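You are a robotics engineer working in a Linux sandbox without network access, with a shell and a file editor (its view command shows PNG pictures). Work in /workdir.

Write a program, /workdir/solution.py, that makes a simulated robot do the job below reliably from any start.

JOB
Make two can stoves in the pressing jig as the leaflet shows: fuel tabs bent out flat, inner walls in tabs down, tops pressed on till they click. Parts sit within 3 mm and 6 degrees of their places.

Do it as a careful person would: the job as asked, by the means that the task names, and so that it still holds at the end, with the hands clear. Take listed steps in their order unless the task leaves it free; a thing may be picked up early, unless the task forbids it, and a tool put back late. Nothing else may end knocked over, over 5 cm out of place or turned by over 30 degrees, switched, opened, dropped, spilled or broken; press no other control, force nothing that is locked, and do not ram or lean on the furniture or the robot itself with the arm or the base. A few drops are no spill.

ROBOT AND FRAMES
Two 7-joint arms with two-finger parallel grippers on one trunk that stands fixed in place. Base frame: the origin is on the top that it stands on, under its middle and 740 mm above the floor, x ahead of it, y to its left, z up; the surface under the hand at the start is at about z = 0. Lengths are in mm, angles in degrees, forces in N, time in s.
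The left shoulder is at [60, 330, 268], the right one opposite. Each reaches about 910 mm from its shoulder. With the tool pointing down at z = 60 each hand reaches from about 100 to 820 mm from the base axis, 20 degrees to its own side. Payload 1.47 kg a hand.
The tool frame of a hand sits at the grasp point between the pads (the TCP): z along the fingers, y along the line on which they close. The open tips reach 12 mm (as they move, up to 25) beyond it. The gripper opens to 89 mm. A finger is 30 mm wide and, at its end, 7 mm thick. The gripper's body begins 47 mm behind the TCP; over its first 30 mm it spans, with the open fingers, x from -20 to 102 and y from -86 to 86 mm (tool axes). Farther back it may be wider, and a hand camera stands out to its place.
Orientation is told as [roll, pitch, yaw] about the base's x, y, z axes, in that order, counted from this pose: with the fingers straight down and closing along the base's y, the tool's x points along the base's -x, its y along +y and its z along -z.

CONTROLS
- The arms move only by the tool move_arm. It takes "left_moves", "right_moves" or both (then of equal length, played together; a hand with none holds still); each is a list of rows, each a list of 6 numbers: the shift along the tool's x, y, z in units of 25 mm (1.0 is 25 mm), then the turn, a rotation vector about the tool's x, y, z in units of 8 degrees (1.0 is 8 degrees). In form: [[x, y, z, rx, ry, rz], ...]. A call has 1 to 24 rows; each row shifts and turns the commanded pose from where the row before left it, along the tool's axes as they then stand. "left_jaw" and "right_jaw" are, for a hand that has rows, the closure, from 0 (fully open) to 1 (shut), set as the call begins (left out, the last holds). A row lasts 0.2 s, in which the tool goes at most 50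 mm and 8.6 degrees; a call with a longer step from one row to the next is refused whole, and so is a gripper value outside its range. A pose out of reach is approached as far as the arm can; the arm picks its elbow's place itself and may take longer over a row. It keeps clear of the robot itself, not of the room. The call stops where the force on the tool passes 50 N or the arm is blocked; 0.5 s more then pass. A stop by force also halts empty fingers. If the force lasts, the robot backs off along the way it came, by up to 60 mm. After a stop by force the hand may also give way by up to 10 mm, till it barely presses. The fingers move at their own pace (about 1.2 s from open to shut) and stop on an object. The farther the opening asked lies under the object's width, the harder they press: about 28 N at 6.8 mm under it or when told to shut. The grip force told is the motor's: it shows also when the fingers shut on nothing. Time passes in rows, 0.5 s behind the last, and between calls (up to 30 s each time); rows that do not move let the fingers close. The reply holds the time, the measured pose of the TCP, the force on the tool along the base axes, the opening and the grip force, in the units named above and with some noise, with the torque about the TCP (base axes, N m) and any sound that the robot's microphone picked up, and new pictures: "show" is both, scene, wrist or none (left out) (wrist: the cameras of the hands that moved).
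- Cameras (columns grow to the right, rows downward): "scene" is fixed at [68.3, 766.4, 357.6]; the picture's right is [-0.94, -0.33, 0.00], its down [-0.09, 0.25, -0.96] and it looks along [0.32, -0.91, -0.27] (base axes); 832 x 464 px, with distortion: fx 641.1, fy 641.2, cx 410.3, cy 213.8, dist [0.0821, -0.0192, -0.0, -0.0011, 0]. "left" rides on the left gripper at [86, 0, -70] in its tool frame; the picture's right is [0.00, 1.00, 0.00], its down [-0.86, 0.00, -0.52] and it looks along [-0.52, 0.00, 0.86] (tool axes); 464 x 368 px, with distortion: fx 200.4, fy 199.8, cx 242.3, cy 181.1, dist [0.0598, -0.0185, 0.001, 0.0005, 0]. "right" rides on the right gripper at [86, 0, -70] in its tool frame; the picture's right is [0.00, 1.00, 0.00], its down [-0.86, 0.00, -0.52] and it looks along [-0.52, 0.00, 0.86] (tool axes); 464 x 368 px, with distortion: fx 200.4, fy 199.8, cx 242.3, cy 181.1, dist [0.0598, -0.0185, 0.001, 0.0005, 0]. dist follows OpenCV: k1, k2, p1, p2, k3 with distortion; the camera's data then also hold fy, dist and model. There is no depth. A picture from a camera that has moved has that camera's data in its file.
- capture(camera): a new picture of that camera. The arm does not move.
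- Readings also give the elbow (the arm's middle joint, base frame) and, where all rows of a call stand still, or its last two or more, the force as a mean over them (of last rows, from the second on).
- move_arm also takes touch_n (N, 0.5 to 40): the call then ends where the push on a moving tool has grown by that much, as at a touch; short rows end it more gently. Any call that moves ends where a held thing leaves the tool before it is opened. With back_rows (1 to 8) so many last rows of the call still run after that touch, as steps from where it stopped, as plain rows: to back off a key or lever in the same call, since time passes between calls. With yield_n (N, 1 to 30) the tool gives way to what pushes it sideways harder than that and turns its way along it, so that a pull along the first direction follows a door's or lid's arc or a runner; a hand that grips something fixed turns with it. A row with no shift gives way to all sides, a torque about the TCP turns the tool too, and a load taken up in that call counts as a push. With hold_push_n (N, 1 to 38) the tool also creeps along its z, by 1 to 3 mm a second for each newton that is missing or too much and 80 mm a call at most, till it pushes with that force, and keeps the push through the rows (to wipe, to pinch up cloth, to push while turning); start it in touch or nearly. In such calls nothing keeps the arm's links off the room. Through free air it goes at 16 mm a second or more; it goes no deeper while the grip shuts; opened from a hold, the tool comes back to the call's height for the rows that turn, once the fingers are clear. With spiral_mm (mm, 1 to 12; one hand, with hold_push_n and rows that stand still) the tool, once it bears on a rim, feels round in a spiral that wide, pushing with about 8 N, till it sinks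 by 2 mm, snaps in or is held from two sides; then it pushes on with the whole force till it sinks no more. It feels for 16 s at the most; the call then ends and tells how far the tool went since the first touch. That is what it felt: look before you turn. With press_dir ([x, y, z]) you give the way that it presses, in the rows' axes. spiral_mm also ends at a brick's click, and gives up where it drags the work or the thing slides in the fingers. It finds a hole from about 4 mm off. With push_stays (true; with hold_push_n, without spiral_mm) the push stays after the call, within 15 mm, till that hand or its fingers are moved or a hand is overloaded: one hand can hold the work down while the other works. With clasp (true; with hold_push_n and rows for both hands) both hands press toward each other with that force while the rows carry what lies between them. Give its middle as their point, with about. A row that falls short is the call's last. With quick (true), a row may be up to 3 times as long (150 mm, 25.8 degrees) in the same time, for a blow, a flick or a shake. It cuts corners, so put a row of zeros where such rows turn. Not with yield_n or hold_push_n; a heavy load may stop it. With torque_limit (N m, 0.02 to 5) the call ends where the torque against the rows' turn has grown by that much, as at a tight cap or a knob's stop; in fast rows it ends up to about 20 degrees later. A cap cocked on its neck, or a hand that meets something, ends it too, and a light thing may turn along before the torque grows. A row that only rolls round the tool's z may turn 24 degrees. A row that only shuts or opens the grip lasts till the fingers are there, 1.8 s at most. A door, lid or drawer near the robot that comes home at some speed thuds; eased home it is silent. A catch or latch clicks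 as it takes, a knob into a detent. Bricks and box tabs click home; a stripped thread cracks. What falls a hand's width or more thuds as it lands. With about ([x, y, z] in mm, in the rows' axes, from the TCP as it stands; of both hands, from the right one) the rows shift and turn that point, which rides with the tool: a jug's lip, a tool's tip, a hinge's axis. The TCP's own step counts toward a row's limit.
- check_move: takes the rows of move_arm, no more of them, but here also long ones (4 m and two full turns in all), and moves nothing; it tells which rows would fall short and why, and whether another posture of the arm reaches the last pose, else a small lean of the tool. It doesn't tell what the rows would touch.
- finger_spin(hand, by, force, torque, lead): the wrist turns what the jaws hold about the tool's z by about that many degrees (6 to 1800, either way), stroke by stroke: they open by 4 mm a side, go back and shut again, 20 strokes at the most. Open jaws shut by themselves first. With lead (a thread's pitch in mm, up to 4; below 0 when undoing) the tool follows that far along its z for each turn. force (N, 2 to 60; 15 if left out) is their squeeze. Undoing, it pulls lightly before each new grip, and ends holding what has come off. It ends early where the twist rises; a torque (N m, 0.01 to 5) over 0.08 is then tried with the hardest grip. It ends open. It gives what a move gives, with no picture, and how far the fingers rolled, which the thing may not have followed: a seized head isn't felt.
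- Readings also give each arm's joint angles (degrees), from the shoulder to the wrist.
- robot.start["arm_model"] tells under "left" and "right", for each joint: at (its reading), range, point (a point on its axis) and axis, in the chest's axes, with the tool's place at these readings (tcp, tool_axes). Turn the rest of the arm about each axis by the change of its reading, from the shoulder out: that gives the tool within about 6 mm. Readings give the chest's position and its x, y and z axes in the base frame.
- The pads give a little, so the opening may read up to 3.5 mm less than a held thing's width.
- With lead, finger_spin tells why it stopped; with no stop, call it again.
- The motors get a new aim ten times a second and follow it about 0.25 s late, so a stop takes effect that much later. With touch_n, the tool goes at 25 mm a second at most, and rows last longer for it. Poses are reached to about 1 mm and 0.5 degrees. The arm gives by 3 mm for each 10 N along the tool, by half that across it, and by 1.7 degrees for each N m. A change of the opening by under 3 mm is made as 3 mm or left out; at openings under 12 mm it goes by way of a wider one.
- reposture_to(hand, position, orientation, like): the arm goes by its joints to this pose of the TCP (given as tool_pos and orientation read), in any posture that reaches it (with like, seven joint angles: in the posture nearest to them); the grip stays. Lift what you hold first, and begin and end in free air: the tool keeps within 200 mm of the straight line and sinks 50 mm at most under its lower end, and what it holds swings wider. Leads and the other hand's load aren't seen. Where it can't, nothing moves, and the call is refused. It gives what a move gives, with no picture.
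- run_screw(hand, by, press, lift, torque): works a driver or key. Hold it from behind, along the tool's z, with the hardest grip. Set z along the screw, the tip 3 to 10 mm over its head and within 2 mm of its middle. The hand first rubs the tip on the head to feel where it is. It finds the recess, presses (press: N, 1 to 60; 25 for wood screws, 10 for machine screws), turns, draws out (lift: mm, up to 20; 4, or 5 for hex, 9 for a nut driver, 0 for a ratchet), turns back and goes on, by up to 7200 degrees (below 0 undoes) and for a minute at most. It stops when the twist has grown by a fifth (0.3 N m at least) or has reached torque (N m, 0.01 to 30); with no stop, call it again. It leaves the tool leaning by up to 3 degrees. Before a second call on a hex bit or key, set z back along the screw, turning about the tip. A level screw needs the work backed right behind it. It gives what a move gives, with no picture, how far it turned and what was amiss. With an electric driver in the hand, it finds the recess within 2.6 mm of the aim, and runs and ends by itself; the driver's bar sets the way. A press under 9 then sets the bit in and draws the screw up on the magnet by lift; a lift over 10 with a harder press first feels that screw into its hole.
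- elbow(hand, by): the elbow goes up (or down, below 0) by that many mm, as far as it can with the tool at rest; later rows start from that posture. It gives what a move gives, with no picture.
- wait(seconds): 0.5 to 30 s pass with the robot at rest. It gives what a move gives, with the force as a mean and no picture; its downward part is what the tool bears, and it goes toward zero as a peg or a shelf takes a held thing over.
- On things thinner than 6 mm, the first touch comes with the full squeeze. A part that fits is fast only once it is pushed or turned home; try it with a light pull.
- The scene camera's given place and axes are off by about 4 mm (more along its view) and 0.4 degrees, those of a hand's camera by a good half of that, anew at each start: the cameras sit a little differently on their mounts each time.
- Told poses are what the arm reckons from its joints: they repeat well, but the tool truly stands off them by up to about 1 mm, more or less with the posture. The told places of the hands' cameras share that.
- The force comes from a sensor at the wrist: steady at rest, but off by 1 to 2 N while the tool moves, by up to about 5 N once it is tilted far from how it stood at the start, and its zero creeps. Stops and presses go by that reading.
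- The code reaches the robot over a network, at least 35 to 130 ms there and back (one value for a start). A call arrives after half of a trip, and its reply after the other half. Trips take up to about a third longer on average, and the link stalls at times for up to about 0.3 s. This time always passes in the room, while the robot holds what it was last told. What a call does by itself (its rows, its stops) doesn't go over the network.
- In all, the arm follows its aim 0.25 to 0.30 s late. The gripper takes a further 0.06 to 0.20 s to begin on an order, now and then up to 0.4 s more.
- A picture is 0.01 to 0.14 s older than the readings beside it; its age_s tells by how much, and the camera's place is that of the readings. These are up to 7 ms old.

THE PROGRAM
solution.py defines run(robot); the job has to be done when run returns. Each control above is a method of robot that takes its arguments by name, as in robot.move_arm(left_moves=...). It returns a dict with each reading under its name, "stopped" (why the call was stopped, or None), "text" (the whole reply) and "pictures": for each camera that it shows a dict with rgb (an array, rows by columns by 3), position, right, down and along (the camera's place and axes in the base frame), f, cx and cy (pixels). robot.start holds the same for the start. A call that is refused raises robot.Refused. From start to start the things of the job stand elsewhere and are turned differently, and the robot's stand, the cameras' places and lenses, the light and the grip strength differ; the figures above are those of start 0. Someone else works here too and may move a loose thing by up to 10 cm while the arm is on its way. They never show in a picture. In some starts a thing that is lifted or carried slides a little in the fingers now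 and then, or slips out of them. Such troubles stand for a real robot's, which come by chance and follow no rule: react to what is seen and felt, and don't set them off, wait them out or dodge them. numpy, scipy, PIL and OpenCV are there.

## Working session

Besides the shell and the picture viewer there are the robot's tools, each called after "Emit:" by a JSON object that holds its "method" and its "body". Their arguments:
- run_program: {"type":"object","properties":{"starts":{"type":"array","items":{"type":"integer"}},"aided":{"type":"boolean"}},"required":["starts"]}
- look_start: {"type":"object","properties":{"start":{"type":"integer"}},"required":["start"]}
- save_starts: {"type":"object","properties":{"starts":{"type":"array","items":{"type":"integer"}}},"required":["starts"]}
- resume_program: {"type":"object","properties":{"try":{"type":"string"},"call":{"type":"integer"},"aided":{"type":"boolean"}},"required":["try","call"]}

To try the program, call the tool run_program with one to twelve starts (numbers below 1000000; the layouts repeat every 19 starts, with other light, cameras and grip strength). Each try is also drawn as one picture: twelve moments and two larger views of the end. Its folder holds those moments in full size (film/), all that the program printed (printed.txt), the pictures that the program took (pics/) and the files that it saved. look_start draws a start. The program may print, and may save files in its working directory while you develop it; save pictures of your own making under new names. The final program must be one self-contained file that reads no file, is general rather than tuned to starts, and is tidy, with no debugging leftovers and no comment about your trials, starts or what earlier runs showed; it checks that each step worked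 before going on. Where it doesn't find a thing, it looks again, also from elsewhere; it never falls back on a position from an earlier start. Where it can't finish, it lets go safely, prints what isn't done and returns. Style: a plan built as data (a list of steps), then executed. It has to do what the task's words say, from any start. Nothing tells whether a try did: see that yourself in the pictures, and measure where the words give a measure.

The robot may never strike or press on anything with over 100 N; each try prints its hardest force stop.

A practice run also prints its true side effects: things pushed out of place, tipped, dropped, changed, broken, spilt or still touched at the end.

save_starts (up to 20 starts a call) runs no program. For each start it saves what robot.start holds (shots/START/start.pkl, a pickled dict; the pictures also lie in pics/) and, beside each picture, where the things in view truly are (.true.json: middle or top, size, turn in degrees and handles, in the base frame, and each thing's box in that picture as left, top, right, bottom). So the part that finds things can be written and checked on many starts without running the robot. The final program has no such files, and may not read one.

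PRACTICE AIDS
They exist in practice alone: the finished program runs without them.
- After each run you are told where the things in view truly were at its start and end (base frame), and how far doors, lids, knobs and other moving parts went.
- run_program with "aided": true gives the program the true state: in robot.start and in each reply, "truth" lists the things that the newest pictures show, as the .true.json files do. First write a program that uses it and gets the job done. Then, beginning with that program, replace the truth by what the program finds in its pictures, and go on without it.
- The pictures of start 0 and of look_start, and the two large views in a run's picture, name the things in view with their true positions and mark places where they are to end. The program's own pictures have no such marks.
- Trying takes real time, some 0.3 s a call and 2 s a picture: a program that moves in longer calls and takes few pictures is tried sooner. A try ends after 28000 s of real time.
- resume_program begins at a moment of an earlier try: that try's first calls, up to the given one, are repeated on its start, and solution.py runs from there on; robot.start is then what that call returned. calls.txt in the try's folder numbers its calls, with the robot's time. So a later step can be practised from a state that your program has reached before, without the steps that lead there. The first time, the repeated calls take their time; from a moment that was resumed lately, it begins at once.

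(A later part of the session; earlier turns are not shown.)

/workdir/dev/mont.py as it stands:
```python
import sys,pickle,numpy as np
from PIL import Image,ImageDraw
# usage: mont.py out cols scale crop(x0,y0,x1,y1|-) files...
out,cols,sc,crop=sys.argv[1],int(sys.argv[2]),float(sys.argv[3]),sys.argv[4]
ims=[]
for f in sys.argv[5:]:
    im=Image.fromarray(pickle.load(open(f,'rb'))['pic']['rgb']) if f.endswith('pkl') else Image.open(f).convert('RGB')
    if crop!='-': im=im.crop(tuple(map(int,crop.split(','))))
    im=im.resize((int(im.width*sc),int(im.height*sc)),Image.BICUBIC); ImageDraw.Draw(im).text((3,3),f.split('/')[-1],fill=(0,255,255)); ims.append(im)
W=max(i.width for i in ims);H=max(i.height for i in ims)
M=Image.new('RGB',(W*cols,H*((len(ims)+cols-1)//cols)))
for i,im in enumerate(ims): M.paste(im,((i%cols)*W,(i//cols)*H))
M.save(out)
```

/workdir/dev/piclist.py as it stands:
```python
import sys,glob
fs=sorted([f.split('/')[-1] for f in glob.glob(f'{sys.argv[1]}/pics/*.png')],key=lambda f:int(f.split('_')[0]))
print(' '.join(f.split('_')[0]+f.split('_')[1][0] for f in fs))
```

View /workdir/dev/m.png

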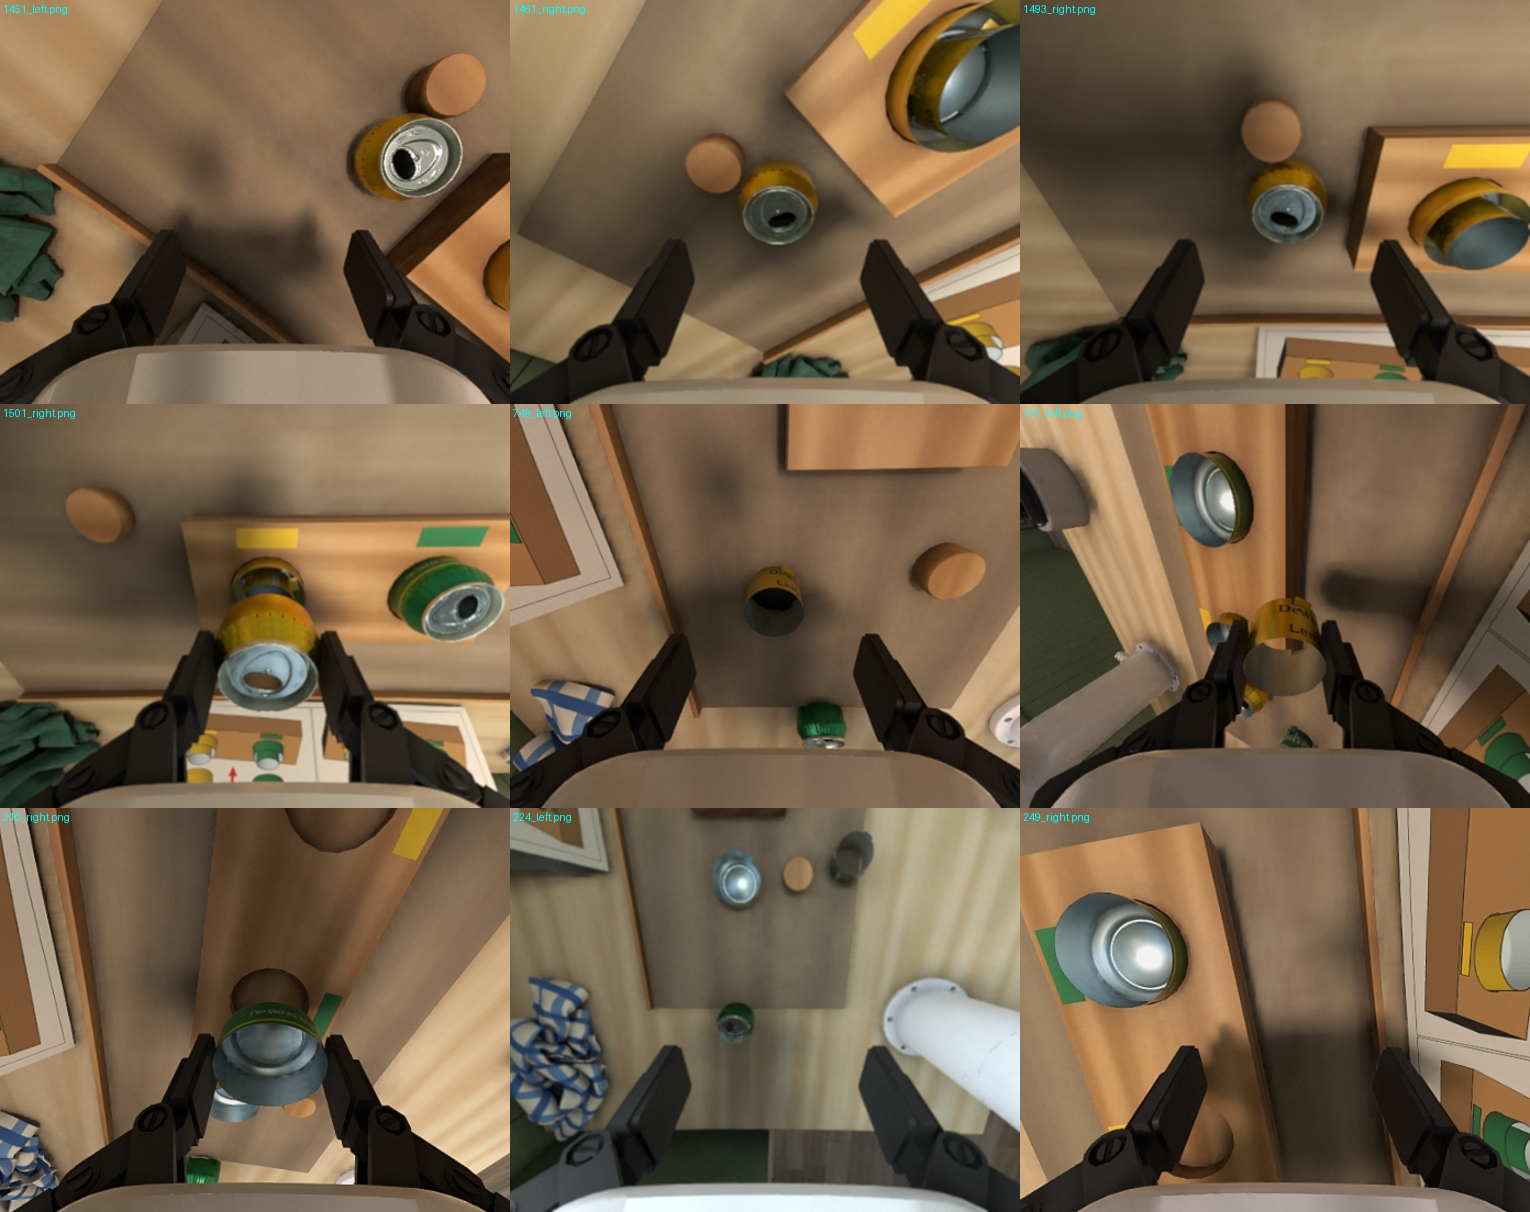

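Emit:
{"method": "run_program", "body": {"starts": [112,113,114,115,116,117,118,219,320,421,522,623], "aided": false}}

```text
start 112: the program ran to its end; ended at 1939 s after 1431 calls; force stops 0; side effects: none; picture: runs/037_start112/film.png
truly, at the start (base frame, mm): green can bottom middle [437.0, -96.0, 23.0], turned 100.0 degrees; green inner wall middle [203.0, 118.0, 27.0], turned -152.0 degrees; yellow can bottom middle [448.0, 20.0, 23.0], turned -127.0 degrees; yellow inner wall middle [265.0, -245.0, 27.0], turned 90.0 degrees; green can top middle [335.0, 245.0, 27.0], turned -90.0 degrees; yellow can top middle [335.0, -355.0, 27.0], turned -90.0 degrees; pressing jig middle [335.0, -55.0, 24.0], turned -90.0 degrees; one dot yellow fuel tab middle [251.0, -262.0, 42.0], turned to 25.0 degrees (shut 0.0, open 90.0); stove making board middle [335.0, -55.0, 15.0], turned -90.0 degrees; stove leaflet middle [612.0, -65.0, 133.0], turned -88.0 degrees; checked dish towel middle [636.0, 402.0, 24.0], its own corners [[645.0, 270.0, 1.0], [587.0, 369.0, 1.0], [707.0, 518.0, 1.0], [688.0, 362.0, 14.0]], 19% lying open
truly, at the end (base frame, mm): green can bottom middle [318.0, 11.0, 43.0], turned 114.0 degrees; green inner wall middle [318.0, 11.0, 48.0], turned -25.0 degrees; yellow can bottom middle [318.0, -121.0, 43.0], turned -127.0 degrees; yellow inner wall middle [318.0, -121.0, 48.0], turned 53.0 degrees; green can top middle [318.0, 11.0, 57.0], turned -89.0 degrees; yellow can top middle [318.0, -121.0, 57.0], turned -60.0 degrees; green camp t-shirt middle [596.0, -485.0, 35.0], its own corners (two of the hem, then the upper outer ends) [[677.0, -489.0, 2.0], [601.0, -508.0, 1.0], [580.0, -386.0, 1.0], [657.0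, -558.0, 3.0]], the middle of its top edge [504.0, -432.0, 2.0], 17% lying open
truly, parts that move: one dot yellow fuel tab turns from 0 (shut) to 90 (open) degrees: 25 at the start, 25 to 87.6 on the way, 87.6 at the end; two dot green fuel tab turns from 0 (shut) to 90 (open) degrees: 25 at the start, 25 to 92.6 on the way, 92.6 at the end; three dot green fuel tab turns from 0 (shut) to 90 (open) degrees: 25 at the start, 25 to 92.7 on the way, 92.7 at the end; three dot yellow fuel tab turns from 0 (shut) to 90 (open) degrees: 25 at the start, 25 to 92.7 on the way, 92.7 at the end; one dot green fuel tab turns from 0 (shut) to 90 (open) degrees: 25 at the start, 25 to 92.4 on the way, 92.4 at the end; two dot yellow fuel tab turns from 0 (shut) to 90 (open) degrees: 25 at the start, 25 to 92.8 on the way, 92.8 at the end

start 113: the program ran to its end; ended at 920 s after 676 calls; force stops 0; side effects: none; picture: runs/037_start113/film.png
truly, at the start (base frame, mm): green can bottom middle [433.0, -143.0, 23.0], turned 9.0 degrees; green inner wall middle [265.0, 235.0, 27.0], turned 90.0 degrees; yellow can bottom middle [380.0, 228.0, 23.0], turned -44.0 degrees; yellow inner wall middle [265.0, -145.0, 27.0], turned 90.0 degrees; green can top middle [354.0, 362.0, 27.0], turned 41.0 degrees; yellow can top middle [335.0, -255.0, 27.0], turned -90.0 degrees; two dot yellow fuel tab middle [287.0, -148.0, 42.0], turned to 25.0 degrees (shut 0.0, open 90.0); three dot yellow fuel tab middle [257.0, -125.0, 42.0], turned to 25.0 degrees (shut 0.0, open 90.0); pressing jig middle [335.0, 45.0, 24.0], turned -90.0 degrees; checked dish towel middle [636.0, 502.0, 24.0], its own corners [[645.0, 370.0, 1.0], [587.0, 469.0, 1.0], [707.0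, 618.0, 1.0], [689.0, 461.0, 14.0]], 19% lying open; one dot yellow fuel tab middle [251.0, -162.0, 42.0], turned to 25.0 degrees (shut 0.0, open 90.0); stove making board middle [335.0, 45.0, 15.0], turned -90.0 degrees; stove leaflet middle [609.0, 77.0, 133.0], turned -90.0 degrees; two dot green fuel tab middle [287.0, 232.0, 42.0], turned to 25.0 degrees (shut 0.0, open 90.0); one dot green fuel tab middle [251.0, 218.0, 42.0], turned to 25.0 degrees (shut 0.0, open 90.0)
truly, at the end (base frame, mm): green can bottom middle [335.0, 111.0, 47.0], turned 81.0 degrees; green inner wall middle [265.0, 235.0, 27.0], turned 90.0 degrees; yellow can bottom middle [380.0, 228.0, 23.0], turned -44.0 degrees; yellow inner wall middle [265.0, -145.0, 27.0], turned 90.0 degrees; green can top middle [354.0, 362.0, 27.0], turned 41.0 degrees; green camp t-shirt middle [596.0, -385.0, 35.0], its own corners (two of the hem, then the upper outer ends) [[677.0, -390.0, 2.0], [601.0, -408.0, 1.0], [580.0, -286.0, 1.0], [657.0, -458.0, 3.0]], the middle of its top edge [504.0, -333.0, 2.0], 17% lying open; checked dish towel middle [636.0, 502.0, 24.0], its own corners [[645.0, 370.0, 1.0], [587.0, 469.0, 1.0], [707.0, 618.0, 1.0], [689.0, 461.0, 14.0]], 19% lying open; cooker leaflet middle [529.0, 955.0, 243.0], turned -90.0 degrees
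truly, parts that move: two dot yellow fuel tab turns from 0 (shut) to 90 (open) degrees: 25 at the start, 25 to 25 on the way, 25 at the end; three dot yellow fuel tab turns from 0 (shut) to 90 (open) degrees: 25 at the start, 25 to 25 on the way, 25 at the end; one dot yellow fuel tab turns from 0 (shut) to 90 (open) degrees: 25 at the start, 25 to 25 on the way, 25 at the end; two dot green fuel tab turns from 0 (shut) to 90 (open) degrees: 25 at the start, 25 to 25 on the way, 25 at the end; one dot green fuel tab turns from 0 (shut) to 90 (open) degrees: 25 at the start, 25 to 25 on the way, 25 at the end; three dot green fuel tab turns from 0 (shut) to 90 (open) degrees: 25 at the start, 25 to 25 on the way, 25 at the end
Trouble at 'seat the green bottom in its well': the green bottom does not sit in its place
Trouble at 'seat the green bottom in its well': the green bottom does not sit in its place
Trouble at 'seat the green bottom in its well': the green bottom does not sit in its place
Trouble at 'seat the green bottom in its well': the green bottom does not sit in its place
Trouble at 'seat the green bottom in its well': the green bottom does not sit in its place
Trouble at 'seat the green bottom in its well': the green bottom does not sit in its place
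Not done: seat the green bottom in its well; seat the yellow bottom in its well; turn the green wall tabs down; bend tab 1 of the green wall flat; bend tab 2 of the green wall flat; bend tab 3 of the green wall flat; turn the yellow wall tabs down; bend tab 1 of the yellow wall flat; bend tab 2 of the yellow wall flat; bend tab 3 of the yellow wall flat; put the green wall into its bottom; put the yellow wall into its bottom; put the green top on; press the green top till it clicks; put the yellow top on; press the yellow top till it clicks

start 114: the program ran to its end; ended at 1937 s after 1361 calls; force stops 0; side effects: none; picture: runs/037_start114/film.png
truly, at the start (base frame, mm): green can bottom middle [449.0, -75.0, 23.0], turned -59.0 degrees; green inner wall middle [201.0, 151.0, 27.0], turned -97.0 degrees; yellow can bottom middle [443.0, 27.0, 23.0], turned 94.0 degrees; yellow inner wall middle [170.0, -256.0, 23.0], turned 69.0 degrees; green can top middle [352.0, 288.0, 27.0], turned -124.0 degrees; yellow can top middle [335.0, -355.0, 27.0], turned -90.0 degrees; pressing jig middle [335.0, -55.0, 24.0], turned -90.0 degrees; stove making board middle [335.0, -55.0, 15.0], turned -90.0 degrees; stove leaflet middle [610.0, -55.0, 133.0], turned -90.0 degrees; checked dish towel middle [636.0, 402.0, 24.0], its own corners [[645.0, 270.0, 1.0], [587.0, 369.0, 1.0], [707.0, 518.0, 1.0], [689.0, 361.0, 14.0]], 19% lying open
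truly, at the end (base frame, mm): green can bottom middle [321.0, 11.0, 43.0], turned -61.0 degrees; yellow can bottom middle [319.0, -121.0, 43.0], turned 78.0 degrees; yellow inner wall middle [319.0, -121.0, 48.0], turned 49.0 degrees; green can top middle [321.0, 11.0, 57.0], turned -155.0 degrees; yellow can top middle [319.0, -121.0, 57.0], turned -90.0 degrees; green camp t-shirt middle [596.0, -485.0, 35.0], its own corners (two of the hem, then the upper outer ends) [[677.0, -490.0, 2.0], [601.0, -508.0, 1.0], [580.0, -386.0, 1.0], [657.0, -558.0, 3.0]], the middle of its top edge [504.0, -433.0, 2.0], 17% lying open; checked dish towel middle [636.0, 402.0, 24.0], its own corners [[645.0, 270.0, 1.0], [587.0, 369.0, 1.0], [707.0, 518.0, 1.0], [689.0, 361.0, 14.0]], 19% lying open
truly, parts that move: two dot green fuel tab turns from 0 (shut) to 90 (open) degrees: 25 at the start, 25 to 88.6 on the way, 88.6 at the end; three dot green fuel tab turns from 0 (shut) to 90 (open) degrees: 25 at the start, 25 to 92.6 on the way, 92.6 at the end; three dot yellow fuel tab turns from 0 (shut) to 90 (open) degrees: 25 at the start, 25 to 89.7 on the way, 89.7 at the end; one dot yellow fuel tab turns from 0 (shut) to 90 (open) degrees: 25 at the start, 25 to 92.7 on the way, 92.7 at the end; one dot green fuel tab turns from 0 (shut) to 90 (open) degrees: 25 at the start, 25 to 92.6 on the way, 92.6 at the end; two dot yellow fuel tab turns from 0 (shut) to 90 (open) degrees: 25 at the start, 25 to 92.5 on the way, 92.5 at the end

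start 115: the program ran to its end; ended at 1814 s after 1383 calls; force stops 0; side effects: none; picture: runs/037_start115/film.png
truly, at the start (base frame, mm): green can bottom middle [441.0, -251.0, 23.0], turned -166.0 degrees; green inner wall middle [265.0, 85.0, 27.0], turned 90.0 degrees; yellow can bottom middle [439.0, -84.0, 23.0], turned -2.0 degrees; yellow inner wall middle [265.0, -295.0, 27.0], turned 90.0 degrees; green can top middle [345.0, 169.0, 27.0], turned 165.0 degrees; yellow can top middle [335.0, -405.0, 27.0], turned -90.0 degrees; two dot green fuel tab middle [287.0, 82.0, 42.0], turned to 25.0 degrees (shut 0.0, open 90.0); three dot green fuel tab middle [257.0, 105.0, 42.0], turned to 25.0 degrees (shut 0.0, open 90.0); two dot yellow fuel tab middle [287.0, -298.0, 42.0], turned to 25.0 degrees (shut 0.0, open 90.0); one dot green fuel tab middle [251.0, 68.0, 42.0], turned to 25.0 degrees (shut 0.0, open 90.0); three dot yellow fuel tab middle [257.0, -275.0, 42.0], turned to 25.0 degrees (shut 0.0, open 90.0); one dot yellow fuel tab middle [252.0, -312.0, 42.0], turned to 25.0 degrees (shut 0.0, open 90.0); pressing jig middle [335.0, -105.0, 24.0], turned -90.0 degrees; stove making board middle [335.0, -105.0, 15.0], turned -90.0 degrees; stove leaflet middle [611.0, -79.0, 133.0], turned -91.0 degrees; green camp t-shirt middle [596.0, -535.0, 35.0], its own corners (two of the hem, then the upper outer ends) [[677.0, -539.0, 2.0], [601.0, -558.0, 1.0], [580.0, -436.0, 1.0], [657.0, -608.0, 3.0]], the middle of its top edge [504.0, -482.0, 2.0], 17% lying open
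truly, at the end (base frame, mm): green can bottom middle [321.0, -40.0, 43.0], turned -150.0 degrees; green inner wall middle [321.0, -39.0, 48.0], turned 67.0 degrees; yellow can bottom middle [324.0, -169.0, 43.0], turned -32.0 degrees; yellow inner wall middle [324.0, -170.0, 48.0], turned 96.0 degrees; green can top middle [321.0, -40.0, 57.0], turned 166.0 degrees; yellow can top middle [324.0, -169.0, 57.0], turned -90.0 degrees; green camp t-shirt middle [596.0, -535.0, 35.0], its own corners (two of the hem, then the upper outer ends) [[677.0, -539.0, 2.0], [601.0, -558.0, 1.0], [580.0, -436.0, 1.0], [657.0, -608.0, 3.0]], the middle of its top edge [504.0, -482.0, 2.0], 17% lying open
truly, parts that move: two dot green fuel tab turns from 0 (shut) to 90 (open) degrees: 25 at the start, 25 to 92.2 on the way, 92.2 at the end; three dot green fuel tab turns from 0 (shut) to 90 (open) degrees: 25 at the start, 25 to 91.7 on the way, 91.7 at the end; two dot yellow fuel tab turns from 0 (shut) to 90 (open) degrees: 25 at the start, 25 to 92.1 on the way, 92.1 at the end; one dot green fuel tab turns from 0 (shut) to 90 (open) degrees: 25 at the start, 25 to 92.3 on the way, 92.3 at the end; three dot yellow fuel tab turns from 0 (shut) to 90 (open) degrees: 25 at the start, 25 to 87.7 on the way, 87.7 at the end; one dot yellow fuel tab turns from 0 (shut) to 90 (open) degrees: 25 at the start, 25 to 92.4 on the way, 92.4 at the end

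start 116: the program ran to its end; ended at 1908 s after 1343 calls; force stops 0; side effects: none; picture: runs/037_start116/film.png
truly, at the start (base frame, mm): green can bottom middle [440.0, -101.0, 23.0], turned -13.0 degrees; green inner wall middle [199.0, 26.0, 27.0], turned 81.0 degrees; yellow can bottom middle [444.0, 5.0, 23.0], turned -169.0 degrees; yellow inner wall middle [194.0, -329.0, 27.0], turned -177.0 degrees; green can top middle [319.0, 274.0, 18.0], turned -155.0 degrees; yellow can top middle [335.0, -455.0, 27.0], turned -90.0 degrees; pressing jig middle [335.0, -155.0, 24.0], turned -90.0 degrees; two dot green fuel tab middle [220.0, 19.0, 42.0], turned to 25.0 degrees (shut 0.0, open 90.0); three dot green fuel tab middle [194.0, 47.0, 42.0], turned to 25.0 degrees (shut 0.0, open 90.0); stove making board middle [335.0, -155.0, 15.0], turned -90.0 degrees; stove leaflet middle [604.0, -136.0, 133.0], turned -92.0 degrees; one dot yellow fuel tab middle [212.0, -342.0, 42.0], turned to 25.0 degrees (shut 0.0, open 90.0); checked dish towel middle [636.0, 302.0, 24.0], its own corners [[645.0, 170.0, 1.0], [587.0, 269.0, 1.0], [707.0, 418.0, 1.0], [689.0, 261.0, 14.0]], 19% lying open
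truly, at the end (base frame, mm): green can bottom middle [322.0, -90.0, 43.0], turned -13.0 degrees; green inner wall middle [322.0, -91.0, 48.0], turned -173.0 degrees; yellow can bottom middle [324.0, -220.0, 43.0], turned 176.0 degrees; yellow inner wall middle [324.0, -220.0, 48.0], turned -25.0 degrees; green can top middle [322.0, -90.0, 57.0], turned 114.0 degrees; yellow can top middle [324.0, -220.0, 57.0], turned -61.0 degrees; green camp t-shirt middle [596.0, -585.0, 35.0], its own corners (two of the hem, then the upper outer ends) [[677.0, -590.0, 2.0], [601.0, -608.0, 1.0], [580.0, -486.0, 1.0], [657.0, -658.0, 3.0]], the middle of its top edge [504.0, -533.0, 2.0], 17% lying open; checked dish towel middle [636.0, 302.0, 24.0], its own corners [[645.0, 170.0, 1.0], [587.0, 269.0, 1.0], [707.0, 418.0, 1.0], [689.0, 261.0, 14.0]], 19% lying open; cooker leaflet middle [529.0, 755.0, 243.0], turned -90.0 degrees
truly, parts that move: two dot green fuel tab turns from 0 (shut) to 90 (open) degrees: 25 at the start, 25 to 88.8 on the way, 88.8 at the end; three dot green fuel tab turns from 0 (shut) to 90 (open) degrees: 25 at the start, 25 to 92.5 on the way, 92.5 at the end; one dot yellow fuel tab turns from 0 (shut) to 90 (open) degrees: 25 at the start, 25 to 92.6 on the way, 92.6 at the end; one dot green fuel tab turns from 0 (shut) to 90 (open) degrees: 25 at the start, 25 to 89.2 on the way, 89.2 at the end; three dot yellow fuel tab turns from 0 (shut) to 90 (open) degrees: 25 at the start, 25 to 92.6 on the way, 92.6 at the end; two dot yellow fuel tab turns from 0 (shut) to 90 (open) degrees: 25 at the start, 25 to 89.6 on the way, 89.6 at the end
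Trouble at 'turn the green wall tabs down': the green wall is no longer where it was

start 117: the program ran to its end; ended at 1841 s after 1351 calls; force stops 0; side effects: none; picture: runs/037_start117/film.png
truly, at the start (base frame, mm): green can bottom middle [444.0, -125.0, 23.0], turned -154.0 degrees; green inner wall middle [200.0, 156.0, 27.0], turned -91.0 degrees; yellow can bottom middle [395.0, 145.0, 23.0], turned -90.0 degrees; yellow inner wall middle [172.0, -252.0, 24.0], turned 93.0 degrees; green can top middle [325.0, 300.0, 27.0], turned 159.0 degrees; yellow can top middle [335.0, -355.0, 27.0], turned -90.0 degrees; pressing jig middle [335.0, -55.0, 24.0], turned -90.0 degrees; stove making board middle [335.0, -55.0, 15.0], turned -90.0 degrees; stove leaflet middle [609.0, -44.0, 133.0], turned -91.0 degrees; three dot green fuel tab middle [208.0, 136.0, 42.0], turned to 25.0 degrees (shut 0.0, open 90.0); checked dish towel middle [636.0, 402.0, 24.0], its own corners [[645.0, 270.0, 1.0], [587.0, 369.0, 1.0], [707.0, 518.0, 1.0], [689.0, 361.0, 14.0]], 19% lying open; one dot yellow fuel tab middle [155.0, -270.0, 34.0], turned to 25.0 degrees (shut 0.0, open 90.0)
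truly, at the end (base frame, mm): green can bottom middle [322.0, 11.0, 43.0], turned -154.0 degrees; yellow can bottom middle [321.0, -121.0, 43.0], turned -90.0 degrees; yellow inner wall middle [322.0, -121.0, 48.0], turned 51.0 degrees; green can top middle [322.0, 11.0, 57.0], turned 83.0 degrees; yellow can top middle [321.0, -121.0, 57.0], turned -90.0 degrees; green camp t-shirt middle [596.0, -485.0, 35.0], its own corners (two of the hem, then the upper outer ends) [[677.0, -490.0, 2.0], [601.0, -508.0, 1.0], [580.0, -386.0, 1.0], [657.0, -558.0, 3.0]], the middle of its top edge [504.0, -433.0, 2.0], 17% lying open; checked dish towel middle [636.0, 402.0, 24.0], its own corners [[645.0, 270.0, 1.0], [587.0, 369.0, 1.0], [707.0, 518.0, 1.0], [689.0, 361.0, 14.0]], 19% lying open
truly, parts that move: three dot green fuel tab turns from 0 (shut) to 90 (open) degrees: 25 at the start, 25 to 92.6 on the way, 92.6 at the end; one dot yellow fuel tab turns from 0 (shut) to 90 (open) degrees: 25 at the start, 25 to 89.3 on the way, 89.3 at the end; two dot green fuel tab turns from 0 (shut) to 90 (open) degrees: 25 at the start, 25 to 88.5 on the way, 88.5 at the end; three dot yellow fuel tab turns from 0 (shut) to 90 (open) degrees: 25 at the start, 25 to 92.6 on the way, 92.6 at the end; two dot yellow fuel tab turns from 0 (shut) to 90 (open) degrees: 25 at the start, 25 to 88.6 on the way, 88.6 at the end; one dot green fuel tab turns from 0 (shut) to 90 (open) degrees: 25 at the start, 25 to 92.5 on the way, 92.5 at the end

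start 118: the program ran to its end; ended at 2040 s after 1447 calls; force stops 0; side effects: none; picture: runs/037_start118/film.png
truly, at the start (base frame, mm): green can bottom middle [442.0, -112.0, 23.0], turned 80.0 degrees; green inner wall middle [209.0, 252.0, 27.0], turned 16.0 degrees; yellow can bottom middle [441.0, 137.0, 23.0], turned 67.0 degrees; yellow inner wall middle [194.0, -169.0, 27.0], turned -66.0 degrees; green can top middle [311.0, 379.0, 27.0], turned -54.0 degrees; yellow can top middle [335.0, -255.0, 27.0], turned -90.0 degrees; stove leaflet middle [604.0, 53.0, 133.0], turned -89.0 degrees; checked dish towel middle [636.0, 502.0, 24.0], its own corners [[645.0, 370.0, 1.0], [587.0, 469.0, 1.0], [707.0, 618.0, 1.0], [688.0, 462.0, 14.0]], 19% lying open; pressing jig middle [335.0, 45.0, 24.0], turned -90.0 degrees; stove making board middle [335.0, 45.0, 15.0], turned -90.0 degrees; three dot yellow fuel tab middle [210.0, -184.0, 42.0], turned to 25.0 degrees (shut 0.0, open 90.0)
truly, at the end (base frame, mm): green can bottom middle [318.0, 111.0, 43.0], turned 81.0 degrees; yellow can bottom middle [319.0, -20.0, 43.0], turned 66.0 degrees; green can top middle [318.0, 111.0, 57.0], turned -158.0 degrees; yellow can top middle [319.0, -20.0, 57.0], turned -93.0 degrees; green camp t-shirt middle [596.0, -385.0, 35.0], its own corners (two of the hem, then the upper outer ends) [[677.0, -389.0, 2.0], [601.0, -408.0, 1.0], [580.0, -286.0, 1.0], [657.0, -458.0, 3.0]], the middle of its top edge [504.0, -332.0, 2.0], 17% lying open; checked dish towel middle [636.0, 502.0, 24.0], its own corners [[645.0, 370.0, 1.0], [587.0, 469.0, 1.0], [707.0, 618.0, 1.0], [688.0, 462.0, 14.0]], 19% lying open
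truly, parts that move: three dot yellow fuel tab turns from 0 (shut) to 90 (open) degrees: 25 at the start, 25 to 87.8 on the way, 87.8 at the end; one dot green fuel tab turns from 0 (shut) to 90 (open) degrees: 25 at the start, 25 to 92.7 on the way, 92.7 at the end; two dot green fuel tab turns from 0 (shut) to 90 (open) degrees: 25 at the start, 25 to 88 on the way, 88 at the end; two dot yellow fuel tab turns from 0 (shut) to 90 (open) degrees: 25 at the start, 25 to 92.5 on the way, 92.5 at the end; one dot yellow fuel tab turns from 0 (shut) to 90 (open) degrees: 25 at the start, 25 to 92.4 on the way, 92.4 at the end; three dot green fuel tab turns from 0 (shut) to 90 (open) degrees: 25 at the start, 25 to 92.8 on the way, 92.8 at the end

start 219: the program ran to its end; ended at 1893 s after 1388 calls; force stops 0; side effects: none; picture: runs/037_start219/film.png
truly, at the start (base frame, mm): green can bottom middle [329.0, -285.0, 23.0], turned -141.0 degrees; green inner wall middle [125.0, 84.0, 24.0], turned 61.0 degrees; yellow can bottom middle [380.0, 111.0, 23.0], turned 70.0 degrees; yellow inner wall middle [215.0, -295.0, 27.0], turned 90.0 degrees; green can top middle [261.0, 289.0, 22.0], turned -129.0 degrees; yellow can top middle [285.0, -405.0, 27.0], turned -90.0 degrees; stove leaflet middle [564.0, -176.0, 133.0], turned -91.0 degrees; pressing jig middle [285.0, -105.0, 24.0], turned -90.0 degrees; stove making board middle [285.0, -105.0, 15.0], turned -90.0 degrees; two dot yellow fuel tab middle [237.0, -298.0, 42.0], turned to 25.0 degrees (shut 0.0, open 90.0); one dot yellow fuel tab middle [202.0, -312.0, 42.0], turned to 25.0 degrees (shut 0.0, open 90.0); checked dish towel middle [586.0, 352.0, 24.0], its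 own corners [[595.0, 220.0, 1.0], [537.0, 319.0, 1.0], [657.0, 468.0, 1.0], [638.0, 311.0, 14.0]], 19% lying open
truly, at the end (base frame, mm): green can bottom middle [275.0, -42.0, 43.0], turned -96.0 degrees; yellow can bottom middle [275.0, -172.0, 43.0], turned 71.0 degrees; green can top middle [275.0, -42.0, 57.0], turned -100.0 degrees; yellow can top middle [275.0, -172.0, 57.0], turned -90.0 degrees; green camp t-shirt middle [546.0, -535.0, 35.0], its own corners (two of the hem, then the upper outer ends) [[627.0, -539.0, 2.0], [551.0, -558.0, 1.0], [530.0, -436.0, 1.0], [607.0, -608.0, 3.0]], the middle of its top edge [454.0, -483.0, 2.0], 17% lying open; checked dish towel middle [586.0, 352.0, 24.0], its own corners [[595.0, 220.0, 1.0], [537.0, 319.0, 1.0], [657.0, 468.0, 1.0], [638.0, 311.0, 14.0]], 19% lying open; cooker leaflet middle [478.0, 805.0, 243.0], turned -90.0 degrees
truly, parts that move: two dot yellow fuel tab turns from 0 (shut) to 90 (open) degrees: 25 at the start, 25 to 92.3 on the way, 92.3 at the end; one dot yellow fuel tab turns from 0 (shut) to 90 (open) degrees: 25 at the start, 25 to 92.5 on the way, 92.5 at the end; two dot green fuel tab turns from 0 (shut) to 90 (open) degrees: 25 at the start, 25 to 88.4 on the way, 88.4 at the end; one dot green fuel tab turns from 0 (shut) to 90 (open) degrees: 25 at the start, 25 to 88.6 on the way, 88.6 at the end; three dot green fuel tab turns from 0 (shut) to 90 (open) degrees: 25 at the start, 25 to 92.6 on the way, 92.5 at the end; three dot yellow fuel tab turns from 0 (shut) to 90 (open) degrees: 25 at the start, 25 to 92.6 on the way, 92.6 at the end

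start 320: the program ran to its end; ended at 1904 s after 1418 calls; force stops 0; side effects: none; picture: runs/037_start320/film.png
truly, at the start (base frame, mm): green can bottom middle [446.0, -289.0, 23.0], turned -88.0 degrees; green inner wall middle [227.0, 47.0, 27.0], turned 28.0 degrees; yellow can bottom middle [440.0, -157.0, 23.0], turned 2.0 degrees; yellow inner wall middle [193.0, -338.0, 27.0], turned 63.0 degrees; green can top middle [315.0, 214.0, 27.0], turned 121.0 degrees; yellow can top middle [335.0, -455.0, 27.0], turned -90.0 degrees; two dot green fuel tab middle [234.0, 26.0, 42.0], turned to 25.0 degrees (shut 0.0, open 90.0); two dot yellow fuel tab middle [211.0, -351.0, 42.0], turned to 25.0 degrees (shut 0.0, open 90.0); pressing jig middle [335.0, -155.0, 24.0], turned -90.0 degrees; stove making board middle [335.0, -155.0, 15.0], turned -90.0 degrees; stove leaflet middle [603.0, -102.0, 133.0], turned -90.0 degrees
truly, at the end (base frame, mm): green can bottom middle [324.0, -91.0, 43.0], turned -74.0 degrees; green inner wall middle [324.0, -91.0, 48.0], turned 50.0 degrees; yellow can bottom middle [323.0, -221.0, 43.0], turned -28.0 degrees; yellow inner wall middle [323.0, -221.0, 48.0], turned 50.0 degrees; green can top middle [324.0, -91.0, 57.0], turned 136.0 degrees; yellow can top middle [323.0, -221.0, 57.0], turned -89.0 degrees; green camp t-shirt middle [596.0, -585.0, 35.0], its own corners (two of the hem, then the upper outer ends) [[677.0, -589.0, 2.0], [601.0, -608.0, 1.0], [580.0, -486.0, 1.0], [657.0, -658.0, 3.0]], the middle of its top edge [504.0, -532.0, 2.0], 17% lying open; checked dish towel middle [636.0, 302.0, 24.0], its own corners [[645.0, 170.0, 1.0], [587.0, 269.0, 1.0], [707.0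, 418.0, 1.0], [688.0, 262.0, 14.0]], 19% lying open
truly, parts that move: two dot green fuel tab turns from 0 (shut) to 90 (open) degrees: 25 at the start, 25 to 87.5 on the way, 87.5 at the end; two dot yellow fuel tab turns from 0 (shut) to 90 (open) degrees: 25 at the start, 25 to 92.2 on the way, 92.2 at the end; one dot green fuel tab turns from 0 (shut) to 90 (open) degrees: 25 at the start, 25 to 87.8 on the way, 87.8 at the end; one dot yellow fuel tab turns from 0 (shut) to 90 (open) degrees: 25 at the start, 25 to 92.4 on the way, 92.4 at the end; three dot green fuel tab turns from 0 (shut) to 90 (open) degrees: 25 at the start, 25 to 92.4 on the way, 92.4 at the end; three dot yellow fuel tab turns from 0 (shut) to 90 (open) degrees: 25 at the start, 25 to 92.4 on the way, 92.4 at the end
Trouble at 'put the yellow top on': the yellow top is no longer where it was

start 421: the program ran to its end; ended at 1973 s after 1381 calls; force stops 0; side effects: none; picture: runs/037_start421/film.png
truly, at the start (base frame, mm): green can bottom middle [444.0, -125.0, 23.0], turned -154.0 degrees; green inner wall middle [200.0, 156.0, 27.0], turned -91.0 degrees; yellow can bottom middle [395.0, 145.0, 23.0], turned -90.0 degrees; yellow inner wall middle [172.0, -252.0, 24.0], turned 93.0 degrees; green can top middle [325.0, 300.0, 27.0], turned 159.0 degrees; yellow can top middle [335.0, -355.0, 27.0], turned -90.0 degrees; stove leaflet middle [610.0, -44.0, 133.0], turned -91.0 degrees; pressing jig middle [335.0, -55.0, 24.0], turned -90.0 degrees; stove making board middle [335.0, -55.0, 15.0], turned -90.0 degrees; checked dish towel middle [636.0, 402.0, 24.0], its own corners [[645.0, 270.0, 1.0], [587.0, 369.0, 1.0], [707.0, 518.0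, 1.0], [688.0, 362.0, 14.0]], 19% lying open
truly, at the end (base frame, mm): green can bottom middle [320.0, 11.0, 43.0], turned -153.0 degrees; yellow can bottom middle [321.0, -121.0, 43.0], turned -90.0 degrees; yellow inner wall middle [321.0, -122.0, 48.0], turned 38.0 degrees; green can top middle [320.0, 11.0, 57.0], turned 84.0 degrees; yellow can top middle [321.0, -121.0, 57.0], turned -91.0 degrees; green camp t-shirt middle [596.0, -485.0, 35.0], its own corners (two of the hem, then the upper outer ends) [[677.0, -489.0, 2.0], [601.0, -508.0, 1.0], [580.0, -386.0, 1.0], [657.0, -558.0, 3.0]], the middle of its top edge [504.0, -432.0, 2.0], 17% lying open; checked dish towel middle [636.0, 402.0, 24.0], its own corners [[645.0, 270.0, 1.0], [587.0, 369.0, 1.0], [707.0, 518.0, 1.0], [688.0, 362.0, 14.0]], 19% lying open
truly, parts that move: two dot green fuel tab turns from 0 (shut) to 90 (open) degrees: 25 at the start, 25 to 92.7 on the way, 92.7 at the end; three dot green fuel tab turns from 0 (shut) to 90 (open) degrees: 25 at the start, 25 to 88.7 on the way, 88.7 at the end; one dot yellow fuel tab turns from 0 (shut) to 90 (open) degrees: 25 at the start, 25 to 87.8 on the way, 87.8 at the end; three dot yellow fuel tab turns from 0 (shut) to 90 (open) degrees: 25 at the start, 25 to 89 on the way, 89 at the end; two dot yellow fuel tab turns from 0 (shut) to 90 (open) degrees: 25 at the start, 25 to 89.1 on the way, 89.1 at the end; one dot green fuel tab turns from 0 (shut) to 90 (open) degrees: 25 at the start, 25 to 92.9 on the way, 92.9 at the end

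start 522: the program ran to its end; ended at 1938 s after 1370 calls; force stops 0; side effects: none; picture: runs/037_start522/film.png
truly, at the start (base frame, mm): green can bottom middle [358.0, -245.0, 23.0], turned -156.0 degrees; green inner wall middle [221.0, 149.0, 27.0], turned 107.0 degrees; yellow can bottom middle [442.0, -77.0, 23.0], turned 159.0 degrees; yellow inner wall middle [192.0, -262.0, 27.0], turned 179.0 degrees; green can top middle [317.0, 219.0, 27.0], turned 41.0 degrees; yellow can top middle [335.0, -355.0, 27.0], turned -90.0 degrees; one dot yellow fuel tab middle [209.0, -276.0, 42.0], turned to 25.0 degrees (shut 0.0, open 90.0); two dot green fuel tab middle [243.0, 152.0, 42.0], turned to 25.0 degrees (shut 0.0, open 90.0); one dot green fuel tab middle [213.0, 129.0, 42.0], turned to 25.0 degrees (shut 0.0, open 90.0); pressing jig middle [335.0, -55.0, 24.0], turned -90.0 degrees; three dot green fuel tab middle [207.0, 166.0, 42.0], turned to 25.0 degrees (shut 0.0, open 90.0); stove making board middle [335.0, -55.0, 15.0], turned -90.0 degrees; stove leaflet middle [609.0, -42.0, 133.0], turned -90.0 degrees; green camp t-shirt middle [596.0, -485.0, 35.0], its own corners (two of the hem, then the upper outer ends) [[677.0, -489.0, 2.0], [601.0, -508.0, 1.0], [580.0, -386.0, 1.0], [657.0, -558.0, 3.0]], the middle of its top edge [504.0, -432.0, 2.0], 17% lying open
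truly, at the end (base frame, mm): green can bottom middle [323.0, 10.0, 43.0], turned -144.0 degrees; green inner wall middle [323.0, 11.0, 48.0], turned -160.0 degrees; yellow can bottom middle [322.0, -121.0, 43.0], turned 143.0 degrees; yellow inner wall middle [322.0, -121.0, 48.0], turned -40.0 degrees; green can top middle [323.0, 10.0, 57.0], turned -19.0 degrees; yellow can top middle [322.0, -121.0, 57.0], turned -30.0 degrees; green camp t-shirt middle [596.0, -485.0, 35.0], its own corners (two of the hem, then the upper outer ends) [[677.0, -489.0, 2.0], [601.0, -508.0, 1.0], [580.0, -386.0, 1.0], [657.0, -558.0, 3.0]], the middle of its top edge [504.0, -432.0, 2.0], 17% lying open; checked dish towel middle [636.0, 402.0, 24.0], its own corners [[645.0, 270.0, 1.0], [587.0, 369.0, 1.0], [707.0, 518.0, 1.0], [688.0, 362.0, 14.0]], 19% lying open; cooker leaflet middle [528.0, 855.0, 243.0], turned -90.0 degrees
truly, parts that move: one dot yellow fuel tab turns from 0 (shut) to 90 (open) degrees: 25 at the start, 25 to 92.7 on the way, 92.7 at the end; two dot green fuel tab turns from 0 (shut) to 90 (open) degrees: 25 at the start, 25 to 92.4 on the way, 92.4 at the end; one dot green fuel tab turns from 0 (shut) to 90 (open) degrees: 25 at the start, 25 to 92.5 on the way, 92.5 at the end; three dot green fuel tab turns from 0 (shut) to 90 (open) degrees: 25 at the start, 25 to 87.5 on the way, 87.5 at the end; three dot yellow fuel tab turns from 0 (shut) to 90 (open) degrees: 25 at the start, 25 to 89.2 on the way, 89.2 at the end; two dot yellow fuel tab turns from 0 (shut) to 90 (open) degrees: 25 at the start, 25 to 92.4 on the way, 92.4 at the end

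start 623: the program ran to its end; ended at 2029 s after 1474 calls; force stops 0; side effects: none; picture: runs/037_start623/film.png
truly, at the start (base frame, mm): green can bottom middle [358.0, -234.0, 23.0], turned -59.0 degrees; green inner wall middle [203.0, 120.0, 27.0], turned -29.0 degrees; yellow can bottom middle [340.0, 142.0, 23.0], turned 104.0 degrees; yellow inner wall middle [222.0, -242.0, 27.0], turned -144.0 degrees; green can top middle [353.0, 334.0, 23.0], turned 79.0 degrees; yellow can top middle [335.0, -355.0, 27.0], turned -90.0 degrees; stove leaflet middle [604.0, -82.0, 133.0], turned -90.0 degrees; pressing jig middle [335.0, -55.0, 24.0], turned -90.0 degrees; stove making board middle [335.0, -55.0, 15.0], turned -90.0 degrees; checked dish towel middle [636.0, 402.0, 24.0], its own corners [[645.0, 270.0, 1.0], [587.0, 369.0, 1.0], [707.0, 518.0, 1.0], [688.0, 362.0, 14.0]], 19% lying open; green camp t-shirt middle [596.0, -485.0, 35.0], its own corners (two of the hem, then the upper outer ends) [[677.0, -489.0, 2.0], [601.0, -508.0, 1.0], [580.0, -386.0, 1.0], [657.0, -558.0, 3.0]], the middle of its top edge [504.0, -432.0, 2.0], 17% lying open
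truly, at the end (base frame, mm): green can bottom middle [323.0, 11.0, 43.0], turned 0.0 degrees; green inner wall middle [322.0, 11.0, 48.0], turned 75.0 degrees; yellow can bottom middle [321.0, -121.0, 43.0], turned 116.0 degrees; yellow inner wall middle [321.0, -121.0, 48.0], turned -38.0 degrees; green can top middle [323.0, 11.0, 57.0], turned 22.0 degrees; yellow can top middle [321.0, -121.0, 57.0], turned -45.0 degrees; green camp t-shirt middle [596.0, -485.0, 35.0], its own corners (two of the hem, then the upper outer ends) [[677.0, -489.0, 2.0], [601.0, -508.0, 1.0], [580.0, -386.0, 1.0], [657.0, -558.0, 3.0]], the middle of its top edge [504.0, -432.0, 2.0], 17% lying open; checked dish towel middle [636.0, 402.0, 24.0], its own corners [[645.0, 270.0, 1.0], [587.0, 369.0, 1.0], [707.0, 518.0, 1.0], [688.0, 362.0, 14.0]], 19% lying open; cooker leaflet middle [528.0, 855.0, 243.0], turned -90.0 degrees
truly, parts that move: one dot green fuel tab turns from 0 (shut) to 90 (open) degrees: 25 at the start, 25 to 92.6 on the way, 92.6 at the end; two dot green fuel tab turns from 0 (shut) to 90 (open) degrees: 25 at the start, 25 to 92.5 on the way, 92.5 at the end; three dot yellow fuel tab turns from 0 (shut) to 90 (open) degrees: 25 at the start, 25 to 88.5 on the way, 88.5 at the end; two dot yellow fuel tab turns from 0 (shut) to 90 (open) degrees: 25 at the start, 25 to 87.6 on the way, 87.6 at the end; three dot green fuel tab turns from 0 (shut) to 90 (open) degrees: 25 at the start, 25 to 92.3 on the way, 92.3 at the end; one dot yellow fuel tab turns from 0 (shut) to 90 (open) degrees: 25 at the start, 25 to 87.6 on the way, 87.6 at the end
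Trouble at 'turn the yellow wall tabs down': the fingers met something on their way to the yellow wall
```

```bash
cd /workdir/runs; python3 ../dev/piclist.py 037_start113
```

```text
000s 000l 000r 005l 008l 012l 017r 021r 024r 029r 034r 039r 044r 050l 056l 061l 066l 071l 074l 078l 081l 086r 090r 093r 097r 102l 107l 111l 118r 122r 127r 132r 137r 142r 148l 153l 158l 162l 167l 173l 179l 184l 188l 194r 198r 202r 207r 227l 245l 249l 254l 260r 269r 293r 298r 302r 321l 325l 330l 335l 339l 343l 349r 353r 357r 362l 367l 371l 375l 379l 383l 388l 392l 396l 400l 411l 435l 439l 443l 447l 455l 483l 488l 492l 496l 506l 538l 543l 547l 551l 560l 586l 590l 594l 612l 616l 620l 625l 629l 633l 639r 643r 647r 652l 656l 660l 664l 668l 672l 677l 681l 685l 689l 697l 721l 725l 729l
```

```bash
cd /workdir/runs; P=037_start113/pics; F=""; for n in 194_right 207_right 227_left 245_left 249_left 260_right 269_right 293_right 298_right 302_right 321_left 325_left 330_left 400_left 411_left 435_left; do F="$F $P/$n.png"; done; python3 ../dev/mont.py ../dev/m.png 4 0.95 0,0,464,300 $F
```

```text
(no output)
```

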